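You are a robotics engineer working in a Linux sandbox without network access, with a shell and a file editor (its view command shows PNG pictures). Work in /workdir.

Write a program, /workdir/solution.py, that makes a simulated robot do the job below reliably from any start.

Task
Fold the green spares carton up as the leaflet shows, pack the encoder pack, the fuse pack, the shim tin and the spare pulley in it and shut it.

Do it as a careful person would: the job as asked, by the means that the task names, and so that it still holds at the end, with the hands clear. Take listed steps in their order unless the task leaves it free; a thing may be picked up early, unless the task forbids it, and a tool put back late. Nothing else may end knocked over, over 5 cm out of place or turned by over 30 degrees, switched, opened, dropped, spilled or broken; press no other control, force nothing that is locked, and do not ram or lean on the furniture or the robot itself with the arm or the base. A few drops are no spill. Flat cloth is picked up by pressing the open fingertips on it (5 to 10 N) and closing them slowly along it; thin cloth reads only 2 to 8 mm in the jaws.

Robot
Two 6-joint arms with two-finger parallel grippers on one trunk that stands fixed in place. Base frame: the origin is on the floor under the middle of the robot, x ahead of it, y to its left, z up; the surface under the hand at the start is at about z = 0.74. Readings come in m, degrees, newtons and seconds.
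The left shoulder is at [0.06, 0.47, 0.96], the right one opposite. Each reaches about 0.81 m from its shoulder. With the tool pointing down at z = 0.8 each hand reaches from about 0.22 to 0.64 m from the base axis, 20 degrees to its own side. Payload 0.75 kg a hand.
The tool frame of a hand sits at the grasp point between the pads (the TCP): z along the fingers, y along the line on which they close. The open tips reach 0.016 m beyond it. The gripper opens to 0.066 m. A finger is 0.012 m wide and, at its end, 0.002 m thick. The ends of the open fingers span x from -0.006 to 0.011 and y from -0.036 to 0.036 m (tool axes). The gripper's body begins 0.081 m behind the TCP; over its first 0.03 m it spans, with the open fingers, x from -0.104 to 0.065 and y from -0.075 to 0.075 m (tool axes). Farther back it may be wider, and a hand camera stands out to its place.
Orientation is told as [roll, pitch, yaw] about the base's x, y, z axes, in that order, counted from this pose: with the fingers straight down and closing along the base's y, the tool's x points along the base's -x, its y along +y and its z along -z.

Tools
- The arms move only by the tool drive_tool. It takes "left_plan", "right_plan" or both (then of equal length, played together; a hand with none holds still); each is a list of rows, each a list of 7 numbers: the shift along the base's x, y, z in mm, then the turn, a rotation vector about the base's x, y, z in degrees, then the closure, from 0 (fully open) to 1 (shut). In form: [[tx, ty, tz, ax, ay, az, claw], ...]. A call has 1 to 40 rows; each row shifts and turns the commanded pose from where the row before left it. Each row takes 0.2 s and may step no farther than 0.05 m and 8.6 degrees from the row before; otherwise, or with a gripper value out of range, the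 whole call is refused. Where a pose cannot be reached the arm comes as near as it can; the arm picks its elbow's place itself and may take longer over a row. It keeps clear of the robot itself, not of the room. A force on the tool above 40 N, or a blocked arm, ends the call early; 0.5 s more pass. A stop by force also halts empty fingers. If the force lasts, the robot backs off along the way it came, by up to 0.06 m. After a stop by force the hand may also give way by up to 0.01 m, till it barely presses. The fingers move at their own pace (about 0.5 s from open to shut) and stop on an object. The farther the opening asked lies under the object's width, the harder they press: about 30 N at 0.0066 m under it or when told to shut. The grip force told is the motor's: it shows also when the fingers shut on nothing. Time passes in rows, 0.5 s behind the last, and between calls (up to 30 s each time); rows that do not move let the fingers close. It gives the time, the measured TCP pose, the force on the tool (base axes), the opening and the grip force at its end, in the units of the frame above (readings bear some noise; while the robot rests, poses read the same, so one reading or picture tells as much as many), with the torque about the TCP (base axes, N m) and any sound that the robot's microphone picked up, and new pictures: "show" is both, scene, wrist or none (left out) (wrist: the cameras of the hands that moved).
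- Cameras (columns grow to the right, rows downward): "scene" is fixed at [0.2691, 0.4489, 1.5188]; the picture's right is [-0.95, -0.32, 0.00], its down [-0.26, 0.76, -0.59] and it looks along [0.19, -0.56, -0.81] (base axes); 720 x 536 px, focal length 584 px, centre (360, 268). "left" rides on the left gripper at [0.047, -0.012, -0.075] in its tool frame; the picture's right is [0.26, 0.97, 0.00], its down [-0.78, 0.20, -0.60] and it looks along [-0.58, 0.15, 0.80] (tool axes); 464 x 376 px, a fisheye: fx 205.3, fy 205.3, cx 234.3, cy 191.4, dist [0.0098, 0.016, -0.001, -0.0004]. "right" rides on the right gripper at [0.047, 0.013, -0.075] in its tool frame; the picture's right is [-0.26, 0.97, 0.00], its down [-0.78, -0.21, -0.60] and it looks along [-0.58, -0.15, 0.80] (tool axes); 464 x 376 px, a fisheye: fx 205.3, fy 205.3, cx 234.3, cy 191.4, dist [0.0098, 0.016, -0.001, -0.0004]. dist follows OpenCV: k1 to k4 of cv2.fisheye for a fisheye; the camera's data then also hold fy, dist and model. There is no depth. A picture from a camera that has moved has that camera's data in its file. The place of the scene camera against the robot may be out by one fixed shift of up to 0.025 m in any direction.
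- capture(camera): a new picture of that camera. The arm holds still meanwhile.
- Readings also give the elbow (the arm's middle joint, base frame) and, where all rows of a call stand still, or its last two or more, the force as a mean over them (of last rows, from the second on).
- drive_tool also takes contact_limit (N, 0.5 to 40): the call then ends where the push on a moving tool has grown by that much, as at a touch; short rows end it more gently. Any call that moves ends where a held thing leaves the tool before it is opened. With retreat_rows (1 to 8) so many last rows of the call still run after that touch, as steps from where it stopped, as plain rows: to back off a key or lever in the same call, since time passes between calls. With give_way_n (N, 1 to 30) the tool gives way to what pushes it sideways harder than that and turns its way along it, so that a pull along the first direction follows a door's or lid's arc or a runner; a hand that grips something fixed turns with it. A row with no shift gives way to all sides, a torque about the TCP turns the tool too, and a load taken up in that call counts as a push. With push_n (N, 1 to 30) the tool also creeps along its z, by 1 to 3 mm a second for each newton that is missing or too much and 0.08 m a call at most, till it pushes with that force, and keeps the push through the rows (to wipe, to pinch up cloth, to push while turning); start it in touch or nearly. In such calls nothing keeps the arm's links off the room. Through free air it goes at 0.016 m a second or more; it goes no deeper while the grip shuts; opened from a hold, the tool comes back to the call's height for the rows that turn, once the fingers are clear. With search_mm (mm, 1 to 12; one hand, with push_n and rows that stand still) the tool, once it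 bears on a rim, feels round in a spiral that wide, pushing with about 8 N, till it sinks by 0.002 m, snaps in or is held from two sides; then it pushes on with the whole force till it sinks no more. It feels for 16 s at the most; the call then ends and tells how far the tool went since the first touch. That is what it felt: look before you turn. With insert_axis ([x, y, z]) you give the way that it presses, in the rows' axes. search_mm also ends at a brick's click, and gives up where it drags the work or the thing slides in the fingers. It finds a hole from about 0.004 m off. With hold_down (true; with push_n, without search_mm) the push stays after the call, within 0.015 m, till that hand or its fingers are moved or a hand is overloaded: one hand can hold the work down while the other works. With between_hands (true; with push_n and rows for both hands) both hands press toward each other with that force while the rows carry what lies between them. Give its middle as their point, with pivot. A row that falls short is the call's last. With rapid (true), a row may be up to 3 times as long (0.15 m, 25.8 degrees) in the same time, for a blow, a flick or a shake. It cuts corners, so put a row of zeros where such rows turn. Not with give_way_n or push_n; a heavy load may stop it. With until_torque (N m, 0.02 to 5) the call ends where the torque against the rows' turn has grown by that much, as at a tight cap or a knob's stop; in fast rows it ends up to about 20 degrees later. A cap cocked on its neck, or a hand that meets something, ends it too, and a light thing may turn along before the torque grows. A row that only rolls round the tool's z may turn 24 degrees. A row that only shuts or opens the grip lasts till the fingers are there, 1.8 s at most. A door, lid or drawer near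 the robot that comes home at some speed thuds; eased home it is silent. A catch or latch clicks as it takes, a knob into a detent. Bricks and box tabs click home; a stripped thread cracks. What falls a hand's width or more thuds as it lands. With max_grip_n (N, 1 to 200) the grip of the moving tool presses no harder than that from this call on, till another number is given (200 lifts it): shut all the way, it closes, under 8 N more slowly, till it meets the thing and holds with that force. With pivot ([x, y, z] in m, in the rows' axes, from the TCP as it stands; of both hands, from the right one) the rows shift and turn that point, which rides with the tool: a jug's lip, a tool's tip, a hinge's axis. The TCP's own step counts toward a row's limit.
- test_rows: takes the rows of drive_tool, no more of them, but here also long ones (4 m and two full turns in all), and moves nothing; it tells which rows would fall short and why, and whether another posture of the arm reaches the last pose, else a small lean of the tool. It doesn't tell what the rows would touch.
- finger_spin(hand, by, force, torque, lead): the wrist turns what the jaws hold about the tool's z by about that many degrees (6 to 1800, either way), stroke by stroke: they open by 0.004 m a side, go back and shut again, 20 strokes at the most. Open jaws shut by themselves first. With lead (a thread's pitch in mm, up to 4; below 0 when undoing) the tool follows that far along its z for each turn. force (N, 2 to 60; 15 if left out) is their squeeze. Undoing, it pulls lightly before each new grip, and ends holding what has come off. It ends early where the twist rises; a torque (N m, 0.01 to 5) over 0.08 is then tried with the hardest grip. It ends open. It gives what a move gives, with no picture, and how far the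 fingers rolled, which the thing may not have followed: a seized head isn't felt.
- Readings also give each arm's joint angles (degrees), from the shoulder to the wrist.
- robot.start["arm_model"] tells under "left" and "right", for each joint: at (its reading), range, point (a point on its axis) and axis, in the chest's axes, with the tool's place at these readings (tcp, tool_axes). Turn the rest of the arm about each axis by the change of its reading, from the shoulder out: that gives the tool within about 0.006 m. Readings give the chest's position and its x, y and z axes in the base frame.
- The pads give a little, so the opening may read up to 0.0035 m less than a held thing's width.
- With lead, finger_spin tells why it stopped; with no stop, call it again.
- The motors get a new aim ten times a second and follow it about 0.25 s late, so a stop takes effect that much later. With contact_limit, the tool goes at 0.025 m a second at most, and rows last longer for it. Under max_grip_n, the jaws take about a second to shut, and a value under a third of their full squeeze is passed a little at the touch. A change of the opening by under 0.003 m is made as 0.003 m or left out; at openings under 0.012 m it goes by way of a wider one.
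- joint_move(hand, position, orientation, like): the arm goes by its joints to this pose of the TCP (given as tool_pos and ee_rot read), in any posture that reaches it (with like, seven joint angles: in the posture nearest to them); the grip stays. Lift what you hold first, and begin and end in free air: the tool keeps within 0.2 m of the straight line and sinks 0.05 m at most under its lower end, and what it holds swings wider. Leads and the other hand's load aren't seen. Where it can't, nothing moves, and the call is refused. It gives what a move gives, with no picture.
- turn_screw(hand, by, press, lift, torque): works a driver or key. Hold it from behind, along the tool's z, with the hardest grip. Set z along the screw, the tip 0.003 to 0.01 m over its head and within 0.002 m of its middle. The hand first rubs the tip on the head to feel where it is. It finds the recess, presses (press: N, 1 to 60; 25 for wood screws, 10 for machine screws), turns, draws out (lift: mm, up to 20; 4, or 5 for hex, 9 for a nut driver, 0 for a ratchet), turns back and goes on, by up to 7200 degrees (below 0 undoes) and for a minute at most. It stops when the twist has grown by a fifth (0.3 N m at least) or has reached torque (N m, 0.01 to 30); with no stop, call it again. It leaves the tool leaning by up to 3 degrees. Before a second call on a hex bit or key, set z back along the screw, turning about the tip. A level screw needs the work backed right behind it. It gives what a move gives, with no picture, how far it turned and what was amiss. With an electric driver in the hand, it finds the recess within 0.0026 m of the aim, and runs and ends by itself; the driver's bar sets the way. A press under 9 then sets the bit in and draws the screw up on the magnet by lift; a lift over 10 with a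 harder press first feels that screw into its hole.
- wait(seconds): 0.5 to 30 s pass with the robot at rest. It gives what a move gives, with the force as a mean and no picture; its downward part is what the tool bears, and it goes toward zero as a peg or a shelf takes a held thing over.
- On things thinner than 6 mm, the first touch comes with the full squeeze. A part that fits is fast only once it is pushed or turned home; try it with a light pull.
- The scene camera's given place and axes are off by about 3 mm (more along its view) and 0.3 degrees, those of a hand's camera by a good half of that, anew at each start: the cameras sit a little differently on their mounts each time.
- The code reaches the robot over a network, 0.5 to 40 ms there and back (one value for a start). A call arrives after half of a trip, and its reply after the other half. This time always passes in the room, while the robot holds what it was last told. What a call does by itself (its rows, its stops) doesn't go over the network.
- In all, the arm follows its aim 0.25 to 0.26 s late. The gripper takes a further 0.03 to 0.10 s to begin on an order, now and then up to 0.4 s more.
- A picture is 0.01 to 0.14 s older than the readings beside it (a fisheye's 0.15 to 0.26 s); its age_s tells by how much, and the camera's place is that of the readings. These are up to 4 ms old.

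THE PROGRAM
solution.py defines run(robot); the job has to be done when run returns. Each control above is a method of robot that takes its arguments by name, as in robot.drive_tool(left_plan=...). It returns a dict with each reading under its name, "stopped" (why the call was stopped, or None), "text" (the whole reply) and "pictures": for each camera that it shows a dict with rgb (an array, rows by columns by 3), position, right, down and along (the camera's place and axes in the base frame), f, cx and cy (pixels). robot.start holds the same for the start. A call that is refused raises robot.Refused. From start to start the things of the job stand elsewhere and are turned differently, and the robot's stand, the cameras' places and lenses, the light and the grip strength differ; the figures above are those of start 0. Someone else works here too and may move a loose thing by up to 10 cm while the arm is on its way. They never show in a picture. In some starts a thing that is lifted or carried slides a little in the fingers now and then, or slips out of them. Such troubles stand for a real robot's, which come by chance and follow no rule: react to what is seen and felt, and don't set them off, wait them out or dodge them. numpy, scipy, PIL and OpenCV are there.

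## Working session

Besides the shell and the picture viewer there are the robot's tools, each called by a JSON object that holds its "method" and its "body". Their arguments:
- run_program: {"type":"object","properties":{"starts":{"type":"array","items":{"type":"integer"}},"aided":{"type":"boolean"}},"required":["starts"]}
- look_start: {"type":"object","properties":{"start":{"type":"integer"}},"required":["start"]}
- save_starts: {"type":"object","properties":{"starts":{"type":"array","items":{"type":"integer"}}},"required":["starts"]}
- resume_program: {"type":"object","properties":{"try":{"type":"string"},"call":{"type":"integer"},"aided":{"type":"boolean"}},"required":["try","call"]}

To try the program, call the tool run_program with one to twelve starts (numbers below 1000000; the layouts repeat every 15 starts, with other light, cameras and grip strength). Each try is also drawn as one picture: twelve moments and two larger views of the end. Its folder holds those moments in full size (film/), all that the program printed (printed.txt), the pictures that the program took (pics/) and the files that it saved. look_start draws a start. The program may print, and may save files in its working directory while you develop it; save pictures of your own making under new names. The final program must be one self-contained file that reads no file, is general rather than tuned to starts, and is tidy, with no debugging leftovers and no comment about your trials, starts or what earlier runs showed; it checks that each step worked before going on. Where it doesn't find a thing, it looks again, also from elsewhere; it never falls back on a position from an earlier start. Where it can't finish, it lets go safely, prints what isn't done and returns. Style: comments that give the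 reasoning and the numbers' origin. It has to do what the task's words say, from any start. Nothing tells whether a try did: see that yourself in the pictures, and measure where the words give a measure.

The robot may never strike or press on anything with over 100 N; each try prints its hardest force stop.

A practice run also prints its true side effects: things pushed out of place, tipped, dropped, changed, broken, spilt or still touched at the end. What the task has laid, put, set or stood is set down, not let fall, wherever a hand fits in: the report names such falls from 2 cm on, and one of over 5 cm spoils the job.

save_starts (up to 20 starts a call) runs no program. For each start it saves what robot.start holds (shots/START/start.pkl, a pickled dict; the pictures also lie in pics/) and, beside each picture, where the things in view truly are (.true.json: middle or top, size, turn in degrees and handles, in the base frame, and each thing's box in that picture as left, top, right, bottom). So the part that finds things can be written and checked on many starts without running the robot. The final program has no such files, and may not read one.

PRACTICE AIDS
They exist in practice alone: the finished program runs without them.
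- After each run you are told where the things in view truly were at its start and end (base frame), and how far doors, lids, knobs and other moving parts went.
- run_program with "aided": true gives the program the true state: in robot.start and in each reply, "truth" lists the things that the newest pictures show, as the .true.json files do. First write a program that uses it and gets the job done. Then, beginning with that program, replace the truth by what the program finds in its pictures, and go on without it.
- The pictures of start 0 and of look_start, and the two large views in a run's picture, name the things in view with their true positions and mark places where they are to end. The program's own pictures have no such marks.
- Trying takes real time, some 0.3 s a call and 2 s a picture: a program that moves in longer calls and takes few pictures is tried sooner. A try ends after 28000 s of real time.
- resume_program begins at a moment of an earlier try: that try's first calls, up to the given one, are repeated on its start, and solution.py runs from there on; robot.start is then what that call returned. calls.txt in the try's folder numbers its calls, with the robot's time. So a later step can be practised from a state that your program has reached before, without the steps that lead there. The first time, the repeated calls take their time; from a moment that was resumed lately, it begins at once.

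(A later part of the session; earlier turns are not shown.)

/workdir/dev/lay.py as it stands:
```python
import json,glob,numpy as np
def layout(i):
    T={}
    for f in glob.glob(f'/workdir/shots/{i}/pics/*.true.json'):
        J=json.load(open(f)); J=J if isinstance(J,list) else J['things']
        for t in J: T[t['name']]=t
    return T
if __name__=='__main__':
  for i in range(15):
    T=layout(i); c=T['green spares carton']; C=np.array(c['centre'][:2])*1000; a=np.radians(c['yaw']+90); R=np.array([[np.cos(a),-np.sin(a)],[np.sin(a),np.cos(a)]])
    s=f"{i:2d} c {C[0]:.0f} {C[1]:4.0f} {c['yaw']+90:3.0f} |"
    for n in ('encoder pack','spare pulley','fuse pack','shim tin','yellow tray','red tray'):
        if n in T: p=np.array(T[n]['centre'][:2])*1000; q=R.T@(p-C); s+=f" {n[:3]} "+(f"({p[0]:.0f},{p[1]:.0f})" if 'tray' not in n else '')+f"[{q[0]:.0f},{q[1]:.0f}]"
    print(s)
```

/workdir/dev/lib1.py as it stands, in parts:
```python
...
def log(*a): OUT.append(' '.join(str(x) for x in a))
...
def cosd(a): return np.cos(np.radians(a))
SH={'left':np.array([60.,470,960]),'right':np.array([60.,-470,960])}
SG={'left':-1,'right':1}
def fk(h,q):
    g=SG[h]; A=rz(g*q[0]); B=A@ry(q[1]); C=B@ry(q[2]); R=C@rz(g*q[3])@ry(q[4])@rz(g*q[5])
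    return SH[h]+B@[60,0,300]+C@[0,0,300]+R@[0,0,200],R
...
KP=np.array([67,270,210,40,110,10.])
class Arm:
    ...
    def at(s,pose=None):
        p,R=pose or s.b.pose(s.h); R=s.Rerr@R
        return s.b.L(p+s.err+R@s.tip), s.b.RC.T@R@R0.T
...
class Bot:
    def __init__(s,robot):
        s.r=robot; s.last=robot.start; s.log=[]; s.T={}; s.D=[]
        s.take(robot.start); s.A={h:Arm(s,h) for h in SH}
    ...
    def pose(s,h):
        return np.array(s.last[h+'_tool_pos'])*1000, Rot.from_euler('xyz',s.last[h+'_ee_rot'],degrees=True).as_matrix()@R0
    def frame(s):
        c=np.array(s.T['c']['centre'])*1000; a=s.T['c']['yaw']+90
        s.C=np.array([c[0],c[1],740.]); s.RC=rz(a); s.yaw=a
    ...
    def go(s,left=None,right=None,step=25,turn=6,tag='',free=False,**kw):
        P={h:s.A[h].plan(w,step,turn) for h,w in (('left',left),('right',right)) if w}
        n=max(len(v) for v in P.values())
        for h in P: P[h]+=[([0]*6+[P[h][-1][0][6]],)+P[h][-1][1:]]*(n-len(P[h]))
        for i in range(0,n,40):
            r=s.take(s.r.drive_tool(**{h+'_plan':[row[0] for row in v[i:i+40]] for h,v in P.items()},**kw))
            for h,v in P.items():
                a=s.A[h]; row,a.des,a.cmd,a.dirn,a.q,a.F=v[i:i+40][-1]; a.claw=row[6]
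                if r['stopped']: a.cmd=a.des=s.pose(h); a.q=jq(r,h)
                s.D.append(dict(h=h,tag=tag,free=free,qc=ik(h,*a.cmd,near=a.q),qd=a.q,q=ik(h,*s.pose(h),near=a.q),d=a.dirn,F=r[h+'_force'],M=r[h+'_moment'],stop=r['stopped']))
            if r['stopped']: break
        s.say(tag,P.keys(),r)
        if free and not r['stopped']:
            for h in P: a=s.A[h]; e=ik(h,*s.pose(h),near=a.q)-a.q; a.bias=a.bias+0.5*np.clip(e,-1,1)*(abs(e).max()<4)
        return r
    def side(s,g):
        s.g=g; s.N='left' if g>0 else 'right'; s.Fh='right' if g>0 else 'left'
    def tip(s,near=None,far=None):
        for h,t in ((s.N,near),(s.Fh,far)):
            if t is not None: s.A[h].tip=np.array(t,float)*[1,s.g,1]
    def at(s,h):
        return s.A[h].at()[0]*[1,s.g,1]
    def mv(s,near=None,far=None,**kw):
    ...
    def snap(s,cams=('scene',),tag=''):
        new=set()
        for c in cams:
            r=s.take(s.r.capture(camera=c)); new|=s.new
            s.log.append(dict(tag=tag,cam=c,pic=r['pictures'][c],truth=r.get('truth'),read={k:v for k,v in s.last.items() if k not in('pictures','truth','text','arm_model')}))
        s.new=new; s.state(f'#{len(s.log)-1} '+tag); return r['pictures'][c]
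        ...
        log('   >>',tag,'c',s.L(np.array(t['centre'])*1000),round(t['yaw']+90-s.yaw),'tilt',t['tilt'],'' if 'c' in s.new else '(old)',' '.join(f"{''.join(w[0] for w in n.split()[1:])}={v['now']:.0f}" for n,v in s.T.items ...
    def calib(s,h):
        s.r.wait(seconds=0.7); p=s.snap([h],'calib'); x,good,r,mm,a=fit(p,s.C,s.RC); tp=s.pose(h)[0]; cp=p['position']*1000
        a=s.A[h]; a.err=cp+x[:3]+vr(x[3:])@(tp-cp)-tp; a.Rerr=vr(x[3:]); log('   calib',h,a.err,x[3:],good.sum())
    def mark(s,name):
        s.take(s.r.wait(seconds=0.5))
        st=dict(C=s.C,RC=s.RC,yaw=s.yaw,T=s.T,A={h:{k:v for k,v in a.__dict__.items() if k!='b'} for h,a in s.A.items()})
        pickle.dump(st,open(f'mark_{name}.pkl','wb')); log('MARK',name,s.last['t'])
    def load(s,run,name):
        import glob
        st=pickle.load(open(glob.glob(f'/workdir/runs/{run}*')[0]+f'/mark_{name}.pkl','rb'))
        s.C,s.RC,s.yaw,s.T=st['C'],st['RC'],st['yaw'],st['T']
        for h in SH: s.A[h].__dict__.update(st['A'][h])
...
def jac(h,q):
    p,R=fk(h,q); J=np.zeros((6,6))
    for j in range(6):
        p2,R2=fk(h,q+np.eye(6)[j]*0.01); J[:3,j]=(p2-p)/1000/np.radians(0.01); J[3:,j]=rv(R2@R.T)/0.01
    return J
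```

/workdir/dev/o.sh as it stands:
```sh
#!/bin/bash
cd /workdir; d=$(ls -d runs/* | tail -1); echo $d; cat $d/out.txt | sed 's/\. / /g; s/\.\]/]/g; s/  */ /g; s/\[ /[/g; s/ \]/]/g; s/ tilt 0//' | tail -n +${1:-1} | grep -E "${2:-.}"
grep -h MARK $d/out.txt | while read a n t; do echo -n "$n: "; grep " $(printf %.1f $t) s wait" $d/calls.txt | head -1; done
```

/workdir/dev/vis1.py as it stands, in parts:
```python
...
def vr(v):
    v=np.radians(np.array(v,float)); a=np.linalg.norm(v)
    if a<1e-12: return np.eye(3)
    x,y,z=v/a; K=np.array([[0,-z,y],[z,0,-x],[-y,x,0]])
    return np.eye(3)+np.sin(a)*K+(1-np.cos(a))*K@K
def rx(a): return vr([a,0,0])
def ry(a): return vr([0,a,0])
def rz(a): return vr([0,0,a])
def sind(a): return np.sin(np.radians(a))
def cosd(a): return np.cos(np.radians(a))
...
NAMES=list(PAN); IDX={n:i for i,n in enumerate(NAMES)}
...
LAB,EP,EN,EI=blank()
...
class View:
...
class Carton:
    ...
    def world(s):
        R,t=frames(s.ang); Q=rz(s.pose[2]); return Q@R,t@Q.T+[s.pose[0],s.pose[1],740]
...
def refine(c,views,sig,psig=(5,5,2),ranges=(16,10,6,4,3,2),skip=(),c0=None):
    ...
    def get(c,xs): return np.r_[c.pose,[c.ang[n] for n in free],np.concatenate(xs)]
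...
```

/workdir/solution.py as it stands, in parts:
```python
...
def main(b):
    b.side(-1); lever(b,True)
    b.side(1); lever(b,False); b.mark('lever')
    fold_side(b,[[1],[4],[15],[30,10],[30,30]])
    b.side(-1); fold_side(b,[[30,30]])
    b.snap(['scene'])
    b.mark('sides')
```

View /tmp/m.png

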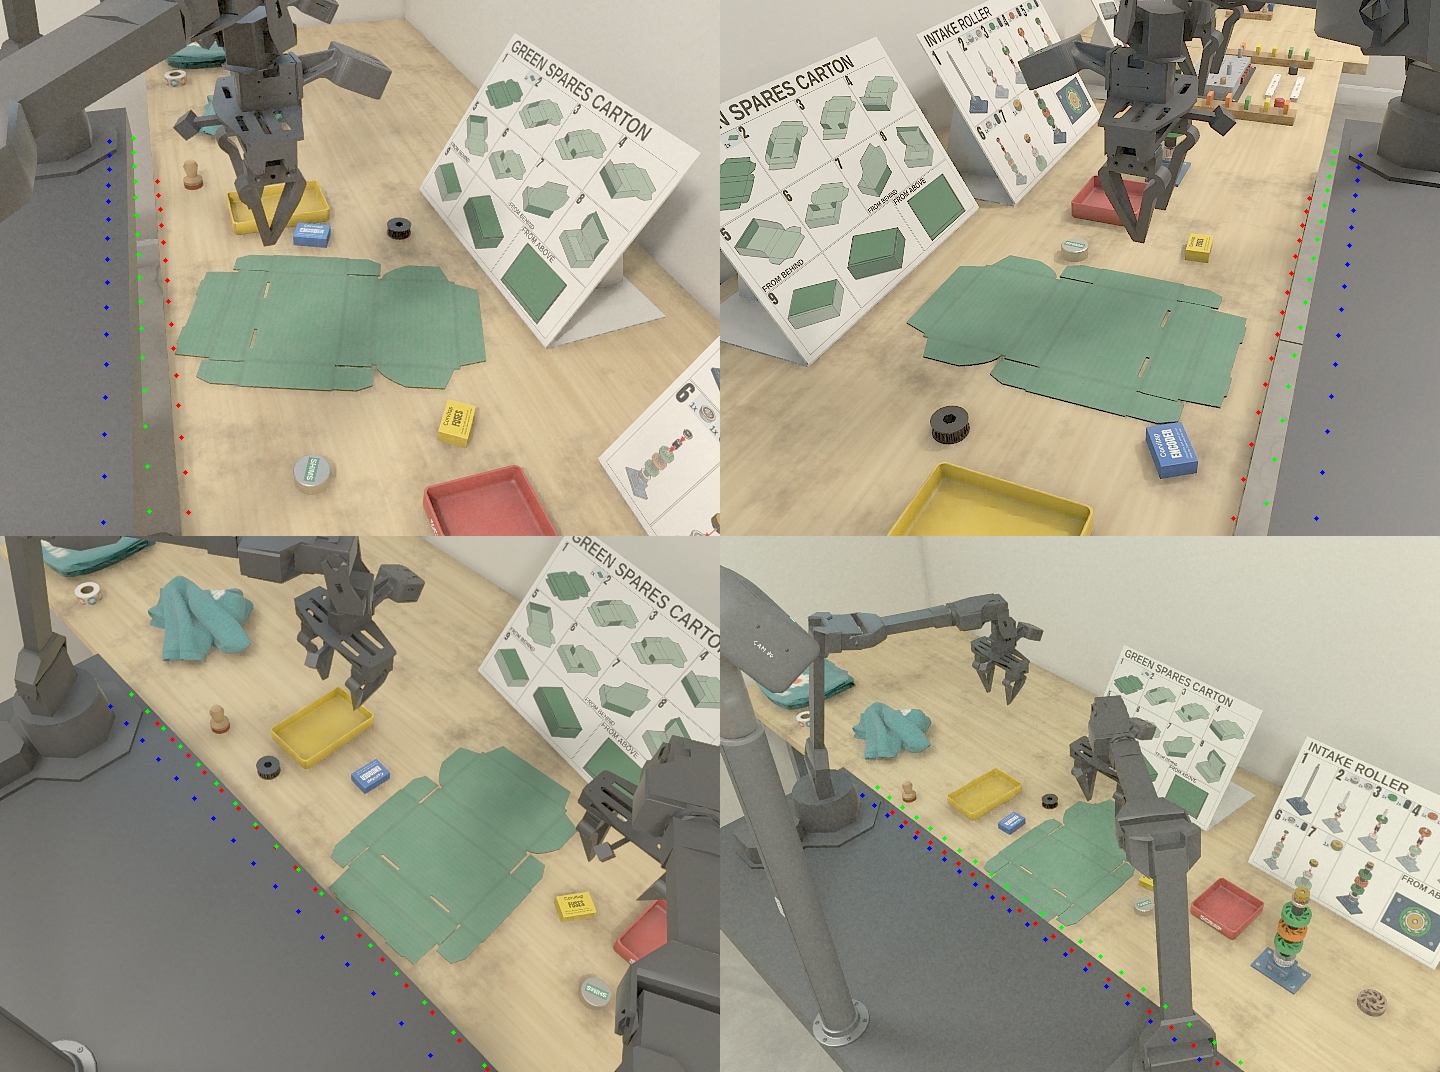

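```bash
cd /workdir
python3 - <<'E'
s=open('dev/lib1.py').read()
import re
s=s[:s.index('def rx(a)')]+s[s.index("SH={'left'"):]
a=s.index('    def calib(s,h):'); b=s.index('    def mark(s,name):')
s=s[:a]+'''    def angles(s):
        ang={n:0. for n in NAMES[1:]}
        ang.update({''.join(w[0] for w in n.split()[1:]):v['now'] for n,v in s.T.items() if 'moves' in v and n.startswith('c ')}); return ang
    def ang(s,n):
        if n[0]=='N': n=s.N[0]+n[1:]
        if n[0]=='F': n=s.Fh[0]+n[1:]
        return s.angles()[n]
    def calib(s,h):
        s.r.wait(seconds=0.7); p=s.snap([h],'calib'); tp=s.pose(h)[0]; s.frame()
        v=View(p,tp,sig=(4,4,4,2,2,2)); ang=s.angles(); c=Carton([*s.C[:2],s.yaw],ang)
        sd,M,r,w=refine(c,[v],{n:3 for n in ang if abs(ang[n])>3},psig=(.3,.3,.3),ranges=(20,14,10,6,4,3,2))
        a=s.A[h]; a.err=v.x[:3]; a.Rerr=vr(v.x[3:]); log('   calib',h,v.x,(w>0).sum(),'/',len(w))
    def stiff(s,h):
        a=s.A[h]; p,R=fk(h,a.q); J=jac(h,a.q); Jp=J[:3]+np.cross(J[3:].T,R@a.tip/1000).T; M=np.diag([1,s.g,1])@s.RC.T
        return M@np.linalg.inv(Jp@np.diag(1/KP)@Jp.T)@M.T/1000
    def servo(s,way,I=None,tag='',back=0.5,gain=0.6,lim=12,snap=False,**kw):
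        I=np.zeros(3) if I is None else I
        for i,(p,R,c,F) in enumerate(way):
            F=np.array(F,float); far=None
            if s.held is not None:
                hp,hF=s.held; far=[(hp,None,None,hF+s.J-back*(F+I)*[1,1,0])]
            r=s.mv(near=[(p,R,c,F+I)],far=far,tag=f'{tag}{i} I{I.round()}',**kw)
            if r['stopped']: raise RuntimeError(r['stopped'])
            I=I+gain*s.stiff(s.N)@(p-s.at(s.N)); I*=min(1,lim/np.linalg.norm(I))
            if far: s.J[:2]=np.clip(s.J[:2]+0.5*s.stiff(s.Fh)[:2,:2]@(s.hat-s.at(s.Fh))[:2],-8,8)
            if snap: s.snap([s.N] if snap is True else snap,f'{tag}{i}')
        return I
'''+s[b:]
s=s.replace("s.T={}; s.D=[]","s.T={}; s.D=[]; s.held=None; s.J=np.zeros(3); s.hat=None; s.g=1")
s=s.replace("st=dict(C=s.C,","st=dict(x=(s.held,s.J,s.hat,s.g),C=s.C,").replace("s.C,s.RC,s.yaw,s.T=st","s.held,s.J,s.hat,g=st['x']; s.side(g); s.C,s.RC,s.yaw,s.T=st")
s=s.replace("        for i in range(0,n,40):","        s.check(P,tag)\n        for i in range(0,n,40):")
s=s.replace("    def side(s,g):",'''    def check(s,P,tag):
        from scipy.spatial import cKDTree
        n=len(next(iter(P.values()))); worst={}
        c=Carton([*s.C[:2],s.yaw],s.angles()); Rc,tc=c.world(); tree=cKDTree(np.einsum('nij,nj->ni',Rc[CI],CP)+tc[CI])
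        for k in range(n):
            W={}
            for h,a in s.A.items():
                (p,R),cl=(P[h][k][1],P[h][k][0][6]) if h in P else (a.des,a.claw)
                G=hand(66*(1-cl)); W[h]=p+a.err+G@(a.Rerr@R).T; X=W[h]; body=G[:,2]<-66
                d={'table':X[body,2].min()-740-8,'platform':np.maximum(X[:,0]-175,X[:,2]-832).min(),'carton':tree.query(X[body])[0].min()}
                for m,x in d.items(): worst[h+' '+m]=min(worst.get(h+' '+m,99),x)
            worst['hands']=min(worst.get('hands',99),cKDTree(W['left']).query(W['right'])[0].min()-5)
        bad={m:round(x) for m,x in worst.items() if x<10}
        if bad: log('!! near',tag,bad)
    def side(s,g):''')
s+='''
def box(x,y,z,d=8):
    return np.stack(np.meshgrid(*[np.linspace(a,b,int((b-a)/d)+2) for a,b in (x,y,z)]),-1).reshape(-1,3)
BODY=np.vstack([box((-15,25),(-75,75),(-105,-78),12),box((-105,-60),(-22,22),(-140,-90),14),box((-60,-15),(-15,15),(-135,-105),14),box((35,66),(-28,28),(-105,-72),12),box((-30,35),(-36,36),(-215,-105),18)])
def hand(w):
    F=[(x,g*(w/2+y),16-d) for d in np.arange(0,80,6) for x in np.linspace(-4-.275*d,8+.275*d,3) for y in (.07*d,2+min(.424*d,30)) for g in (1,-1)]
    return np.vstack([F,BODY])
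_y,_x=np.nonzero(LAB[::8,::8]>=0); CI=LAB[::8,::8][_y,_x]; CP=np.c_[_x*4.-180,_y*4.-150,np.full(len(_x),1.5)]
'''
open('dev/lib2.py','w').write(s)
E
cat > dev/b.sh <<'E'
#!/bin/bash
cd /workdir; cat dev/vis1.py dev/lib2.py dev/steps.py > solution.py; if [ -f "dev/$1" ]; then cat dev/$1 >> solution.py; else echo -e "def main(b):\n    $1" >> solution.py; fi; python3 -m py_compile solution.py
E
cat > dev/steps.py <<'E'
def V(*a): return np.array(a,float)
def arc(a,r,u=0,v0=91.5): return V(u,v0+r*cosd(a),1.5+r*sind(a))
def tan(a): return V(0,-sind(a),cosd(a))
def rad(a): return V(0,cosd(a),sind(a))
def radial(b,h):
    d=b.pose(h)[0]-SH[h]; d[2]=0; return np.diag([1,b.g,1])@b.RC.T@d/np.linalg.norm(d)
H=rx(30)@rz(-90); T=rx(-45); LOW=(2,33,16); MID=(2,0,16); Z=V(0,0,1)
def hold(b,u,v,f=14,R=H,claw=0,cal=False):
    b.tip(far=MID)
    b.mv(far=[((u,v-10,85),R,claw)],free=True)
    b.mv(far=[((u,v,30),)],free=True)
    if cal: b.calib(b.Fh)
    b.mv(far=[((u,v,12),)],free=True)
    b.mv(far=[((u,v,3),None,None,(0,0,-f)),1],step=5,tag='hold')
    b.held=(V(u,v,3),V(0,0,-f)); b.hat=b.at(b.Fh); b.J=np.zeros(3)
def unhold(b,up=85):
    p=b.at(b.Fh); p[2]=3; b.held=None
    b.mv(far=[(p,),(p+9*Z,)],step=2); b.mv(far=[(p+V(0,-10,up-3),)])
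def lever(b):
    N=b.N; b.tip(near=LOW); b.mv(near=[((0,150,80),T,0)],free=True); b.mv(near=[((0,146,22),)],free=True); b.calib(N)
    hold(b,0,-104,cal=True); P=V(0,135.3,0)
    b.mv(near=[(P+[0,4,6],),(P+[0,4,-1],None,None,(0,0,-1))],step=5,tag='land')
    d=radial(b,N); b.mv(near=[(P,None,None,-10*rad(0)+3*d-[0,0,3]),1],step=4,tag='push')
    way=lambda a:(arc(a,226.8,0,-91.5),None,None,-10*rad(a)+3*d+tan(a))
    b.mv(near=[way(a) for a in (1,3,6,10,15,20,25,30,35,40,44)],step=8,tag='up'); b.r.wait(seconds=6)
    b.mv(near=[way(a) for a in (40,35,30,25,20)],step=12,tag='down')
    b.mv(near=[(way(20)[0],),(arc(19,255,0,-91.5),),((0,155,25),)],step=12,tag='off'); b.snap([N],'off')
    b.mv(near=[((0,140,4),),((0,123,2),)],step=8,tag='under')
    unhold(b,60); b.snap([N],'free')
def fold_side(b,under):
    N=b.N; hold(b,0,-15)
    if under:
        b.tip(near=LOW); b.mv(near=[((0,150,80),T,0)],free=True); b.mv(near=[((0,146,22),)],free=True); b.calib(N)
        b.mv(near=[((0,141,6),),((0,139,2),),((0,125,3),)],step=6,tag='under')
    b.mv(near=[(arc(a,32),None,None,5*tan(a)) for a in np.linspace(15,110,7)],step=10,tag='up')
    b.servo([(arc(a,31),None,None,5*tan(a)) for a in (120,128,130)],tag='fold'); b.snap([N],'fold')
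    b.r.wait(seconds=12)
    b.mv(near=[(arc(a,33),) for a in np.arange(120,50,-15)]+[((0,120,30),),((0,125,80),)],step=10,tag=f'back'); b.snap([N],f'back')
def ear(b,e,phi,dwell=10):
    """e=-1 front, +1 back"""
    N=b.N; R=rx(-15); d=14; b.tip(near=(2,0,16-d)); s=b.ang('Ns'); up=rad(s); n=tan(s); r=32 if e<0 else 28
    def way(f,F=0,off=0):
        al=V(e,0,0)*cosd(f)+n*sind(f); t=-V(e,0,0)*sind(f)+n*cosd(f); x,y,_=abs(R.T@t)
        return (V(e*58.2,91.5,1.5)+41.8*up+r*al-t*(1.5+9.8*x+8*y+off),R,1,F*t)
    p=way(0,off=10)[0]; b.mv(near=[(p+40*Z,R,1)],free=True); b.mv(near=[(p,)],free=True); b.calib(N)
    b.mv(near=[way(f,2.4) for f in np.arange(10,phi-10,15)],step=10,tag='sweep')
    b.servo([way(phi,2.4)]*2,tag='ear'); b.snap([N],'ear'); b.r.wait(seconds=dwell)
    b.mv(near=[way(f) for f in np.arange(phi-15,60,-15)]+[(way(60)[0]+45*Z,)],step=12,tag='back'); b.snap([N],'back')
def away(b): b.mv(near=[((0,130,100),T,0)])
def part1(b):
    b.side(-1); lever(b); fold_side(b,False); unhold(b)
    b.mv(far=[((0,-150,90),rx(45),0)])
    b.side(1); fold_side(b,True); b.mark('sides')
    ear(b,-1,140); away(b); unhold(b); b.mv(far=[((0,-130,100),rx(45),0)])
    b.side(-1); hold(b,0,-15); ear(b,-1,140); away(b); unhold(b); b.mv(far=[((0,-130,100),rx(45),0)]); b.snap(['scene']); b.mark('ears')
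E
dev/b.sh 'part1(b)'
```

```text
(no output)
```

{"method": "run_program", "body": {"starts": [13], "aided": true}}

```text
start 13: the program crashed; ended at 86 s after 47 calls; force stops 1, the hardest at 40 N; side effects: kit box is still touched; picture: runs/019_start13/film.png
truly, at the start (base frame, m): green spares carton middle [0.401, -0.005, 0.741], turned -90.0 degrees; encoder pack middle [0.282, 0.165, 0.749], turned -58.0 degrees; green spares carton inside top [0.403, -0.005, 0.743], turned -90.0 degrees; fuse pack middle [0.343, -0.231, 0.749], turned -85.0 degrees; shim tin middle [0.512, -0.162, 0.749], turned 178.0 degrees; spare pulley middle [0.508, 0.212, 0.748], turned -80.0 degrees; green spares carton left front ear middle [0.315, 0.108, 0.741], turned to -0.0 degrees (shut 90.0, open 0.0); green spares carton left side middle [0.4, 0.109, 0.741], turned to 0.0 degrees (shut 90.0, open 0.0); green spares carton front wall middle [0.318, -0.005, 0.741], turned to -0.0 degrees (shut 90.0, open 0.0); green spares carton wall top middle [0.293, -0.005, 0.741], turned to -0.0 degrees (shut 90.0, open 0.0); green spares carton inner wall middle [0.269, -0.005, 0.741], turned to 0.0 degrees (shut 90.0, open 0.0); green spares carton left back ear middle [0.483, 0.109, 0.741], turned to 0.0 degrees (shut 90.0, open 0.0); green spares carton right front ear middle [0.316, -0.118, 0.741], turned to -0.0 degrees (shut 90.0, open 0.0); green spares carton right side middle [0.402, -0.118, 0.741], turned to 0.0 degrees (shut 90.0, open 0.0); yellow tray middle [0.405, 0.32, 0.752], turned -180.0 degrees; green spares carton back wall middle [0.484, -0.004, 0.741], turned to -0.0 degrees (shut 90.0, open 0.0)
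truly, at the end (base frame, m): green spares carton middle [0.415, 0.019, 0.741], turned -89.0 degrees; encoder pack middle [0.282, 0.165, 0.749], turned -58.0 degrees; green spares carton inside top [0.417, 0.019, 0.743], turned -89.0 degrees; fuse pack middle [0.343, -0.231, 0.749], turned -85.0 degrees; shim tin middle [0.512, -0.162, 0.749], turned 178.0 degrees; spare pulley middle [0.508, 0.212, 0.748], turned -80.0 degrees; green spares carton right side middle [0.418, -0.094, 0.742], turned to 0.4 degrees (shut 90.0, open 0.0); green spares carton front wall middle [0.332, 0.017, 0.742], turned to 0.4 degrees (shut 90.0, open 0.0); green spares carton left side middle [0.412, 0.132, 0.742], turned to 0.1 degrees (shut 90.0, open 0.0); green spares carton back wall middle [0.498, 0.021, 0.741], turned to -0.0 degrees (shut 90.0, open 0.0); green spares carton right front ear middle [0.333, -0.096, 0.742], turned to 0.1 degrees (shut 90.0, open 0.0); green spares carton right back ear middle [0.501, -0.092, 0.742], turned to 0.1 degrees (shut 90.0, open 0.0); green spares carton wall top middle [0.307, 0.016, 0.742], turned to -0.0 degrees (shut 90.0, open 0.0); green spares carton left front ear middle [0.327, 0.13, 0.742], turned to 0.2 degrees (shut 90.0, open 0.0); green spares carton left back ear middle [0.495, 0.134, 0.742], turned to 0.1 degrees (shut 90.0, open 0.0); green spares carton inner wall middle [0.283, 0.016, 0.742], turned to -0.0 degrees (shut 90.0, open 0.0)
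truly, parts that move: green spares carton left front ear turns from 90 (shut) to 0 (open) degrees: -0 at the start, -0 to 0.2 on the way, 0.2 at the end; green spares carton left side turns from 90 (shut) to 0 (open) degrees: 0 at the start, 0 to 0.1 on the way, 0.1 at the end; green spares carton front wall turns from 90 (shut) to 0 (open) degrees: -0 at the start, -0 to 0.6 on the way, 0.4 at the end; green spares carton wall top turns from 90 (shut) to 0 (open) degrees: -0 at the start, -0 to -0 on the way, -0 at the end; green spares carton inner wall turns from 90 (shut) to 0 (open) degrees: 0 at the start, 0 to 0 on the way, -0 at the end; green spares carton left back ear turns from 90 (shut) to 0 (open) degrees: 0 at the start, 0 to 0.1 on the way, 0.1 at the end; green spares carton right front ear turns from 90 (shut) to 0 (open) degrees: -0 at the start, -0 to 0.1 on the way, 0.1 at the end; green spares carton right side turns from 90 (shut) to 0 (open) degrees: 0 at the start, 0 to 0.9 on the way, 0.4 at the end
Traceback (most recent call last):
  File "solution.py", line 332, in run
    try: main(b)
         ~~~~^^^
  File "solution.py", line 403, in main
    part1(b)
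    ~~~~~^^^
  File "solution.py", line 399, in part1
    b.side(1); fold_side(b,True); b.mark('sides')
               ~~~~~~~~~^^^^^^^^
  File "solution.py", line 382, in fold_side
    b.servo([(arc(a,31),None,None,5*tan(a)) for a in (120,128,130)],tag='fold'); b.snap([N],'fold')
    ~~~~~~~^^^^^^^^^^^^^^^^^^^^^^^^^^^^^^^^^^^^^^^^^^^^^^^^^^^^^^^^^^^^^^^^^^^^
  File "solution.py", line 313, in servo
    if r['stopped']: raise RuntimeError(r['stopped'])
                     ^^^^^^^^^^^^^^^^^^^^^^^^^^^^^^^^
RuntimeError: stopped in row 1 (right hand): the force on the tool passed its limit at 40 N (the readings are from after the stop); the commanded pose is now the measured one
```

```bash
cd /workdir; dev/o.sh 1 '>>|calib|stop|\] [a-z]|MARK|!!' | cut -c1-200
```

```text
runs/019_start13
[2.4] R p[-5.6 -153.1 79] e[-5.6 -3.1 -1] F[1 1 2] w66
[3.5] R p[-2.2 -147.7 21.2] e[-2.2 -1.7 -0.8] F[-5 -2 4] w66
 >> #0 calib c [0 0 1] 0 
 calib right [-3.8 4.5 2.2 1.1 2.8 0.5] 268 / 307
[8.6] L p[-2.3 116.8 82.6] e[-2.3 2.8 -2.4] F[2 -1 3] w66
[9.7] L p[-1.3 108.4 27.4] e[-1.3 4.4 -2.6] F[-6 5 3] w66
 >> #1 calib c [0 0 1] 0 
 calib left [-3.1 -0.2 -4.7 1.6 -0.6 -1.7] 156 / 160
[11.8] L p[-1.2 106.8 9.8] e[-1.2 2.8 -2.2] F[-6 5 4] w66
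[13.1] hold L p[-0.2 106.8 2.9] e[-0.2 2.8 -0.1] F[0 3 23] w66
[14.9] land R p[-2.3 -139.3 2.4] e[-2.3 0 3.4] F[-8 -8 15] w66
[16.2] push R p[3.2 -133.7 2.5] e[3.2 1.6 2.5] F[-2 -15 6] w66
[22.0] up R p[-14.8 -56.7 154.1] e[-14.8 14.9 -5] F[-0 0 -4] w66
[31.1] down R p[-14.6 -99.9 83.9] e[-14.6 21.7 4.8] F[2 -0 3] w66
[33.9] off R p[-3.2 -155.5 23.6] e[-3.2 -0.5 -1.4] F[0 1 4] w66
 >> #2 off c [1 0 2] 1 fw=1 rs=1 llw=1
[35.9] under R p[8.2 -133.9 2.8] e[8.2 -10.9 0.8] F[-8 -11 10] w66
[38.0] L p[-1.2 110.6 7.3] e[-1.4 3.5 -4.7] F[6 -4 -6] w66
[39.0] L p[0.2 118.6 57] e[0 1.5 -3] F[7 -6 -5] w66
 >> #3 free c [6 13 2] 2 rs=0
[40.3] L p[-2.8 26.4 80.6] e[-2.8 1.4 -4.4] F[-8 7 2] w66
[41.5] L p[0.8 18.4 27.7] e[0.8 3.4 -2.3] F[-7 6 3] w66
[42.2] L p[0.5 16.5 11.2] e[0.5 1.5 -0.8] F[-6 6 3] w66
[43.5] hold L p[-1.3 16.8 3.4] e[-1.3 1.8 0.4] F[-7 10 23] w66
[45.5] up R p[-10.6 -70.8 30.3] e[-10.6 9.8 -1.3] F[-5 -5 3] w66
[46.2] fold0 I[0 0 0] L p[-0.9 16.2 3.5] e[-0.9 1.2 0.5] F[-6 9 22] w66 R p[-9.8 -68.4 26.4] e[-9.8 7.6 -1.9] F[-5 -4 2] w66
[47.0] fold1 I[0 2 2] L p[-0.9 16 3.4] e[-0.9 1 0.4] F[-5 8 22] w66 R p[-6.5 -68.4 23.5] e[-6.5 4.1 -2.4] F[-5 -4 4] w66
[47.7] fold2 I[1 4 3] L p[-0.9 16 3.4] e[-0.9 1 0.4] F[-4 5 23] w66 R p[-1.4 -70.5 24.1] e[-1.4 1.1 -1.1] F[-5 -4 4] w66
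 >> #4 fold c [7 12 1] 2 rs=0
[63.4] back R p[-2.8 -126.5 76.3] e[-2.8 -1.5 -3.7] F[3 3 -5] w66
 >> #5 back c [7 12 1] 2 
[65.6] L p[-2.3 17.5 6.3] e[-1.6 1.8 -5.7] F[5 -6 -6] w66
[66.7] L p[-1.4 24.9 80.6] e[-0.7 -0.9 -4.4] F[6 -6 -4] w66
[70.5] L p[6.8 149.3 93.9] e[6.8 -0.7 3.9] F[7 -5 -6] w66
[74.1] R p[-0.5 -26 82.2] e[-0.5 -1 -2.8] F[-6 -6 2] w66
[75.3] R p[0.1 -19.4 28] e[0.1 -4.4 -2] F[-4 -5 3] w66
[76.0] R p[1.1 -18 11.9] e[1.1 -3 -0.1] F[-5 -7 6] w66
[77.3] hold R p[2.1 -16.8 10.7] e[2.1 -1.8 7.7] F[-7 -11 31] w66
[78.3] L p[4.4 147.3 82.4] e[4.4 -2.7 2.4] F[0 1 -6] w66
[79.4] L p[4.7 144.1 25.6] e[4.7 -1.9 3.6] F[-6 4 3] w66
 >> #6 calib c [8 14 1] 2 
 calib left [-4.7 -3.1 -3.8 1 0.1 -1.1] 242 / 273
[82.9] under L p[4.3 122.4 6] e[4.3 -2.6 3] F[-5 3 4] w66
[84.9] up L p[-6.4 68.1 35.3] e[-6.4 -12.4 3.7] F[-6 5 3] w66
[85.8] fold0 I[0 0 0] L p[-6.3 66.1 30.2] e[0 0 0] F[4 -4 -3] w66 R p[-0.8 -21.1 11.8] e[0 0 0] F[7 8 0] w66 stopped in row 1 (right hand): the force on the tool passed its limit at 40 N (the readings
```

```bash
cd /workdir && ls && wc -l dev/*.py && cat dev/b.sh dev/o.sh
```

```text
__pycache__
dev
pics
runs
shots
solution.py
start0
   14 dev/e1.py
   14 dev/e2.py
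   26 dev/e3.py
   14 dev/e4.py
   38 dev/e5.py
   19 dev/e6.py
   21 dev/e7.py
   41 dev/e8.py
   49 dev/e9.py
   30 dev/geo.py
   14 dev/lay.py
   90 dev/lib0.py
  152 dev/lib1.py
  192 dev/lib2.py
   22 dev/mont.py
   55 dev/steps.py
   20 dev/t1.py
   19 dev/t2.py
   34 dev/t3.py
   17 dev/t4.py
   19 dev/t5.py
   74 dev/vis0.py
  154 dev/vis1.py
 1128 total
#!/bin/bash
cd /workdir; cat dev/vis1.py dev/lib2.py dev/steps.py > solution.py; if [ -f "dev/$1" ]; then cat dev/$1 >> solution.py; else echo -e "def main(b):\n    $1" >> solution.py; fi; python3 -m py_compile solution.py
#!/bin/bash
cd /workdir; d=$(ls -d runs/* | tail -1); echo $d; cat $d/out.txt | sed 's/\. / /g; s/\.\]/]/g; s/  */ /g; s/\[ /[/g; s/ \]/]/g; s/ tilt 0//' | tail -n +${1:-1} | grep -E "${2:-.}"
grep -h MARK $d/out.txt | while read a n t; do echo -n "$n: "; grep " $(printf %.1f $t) s wait" $d/calls.txt | head -1; done
```

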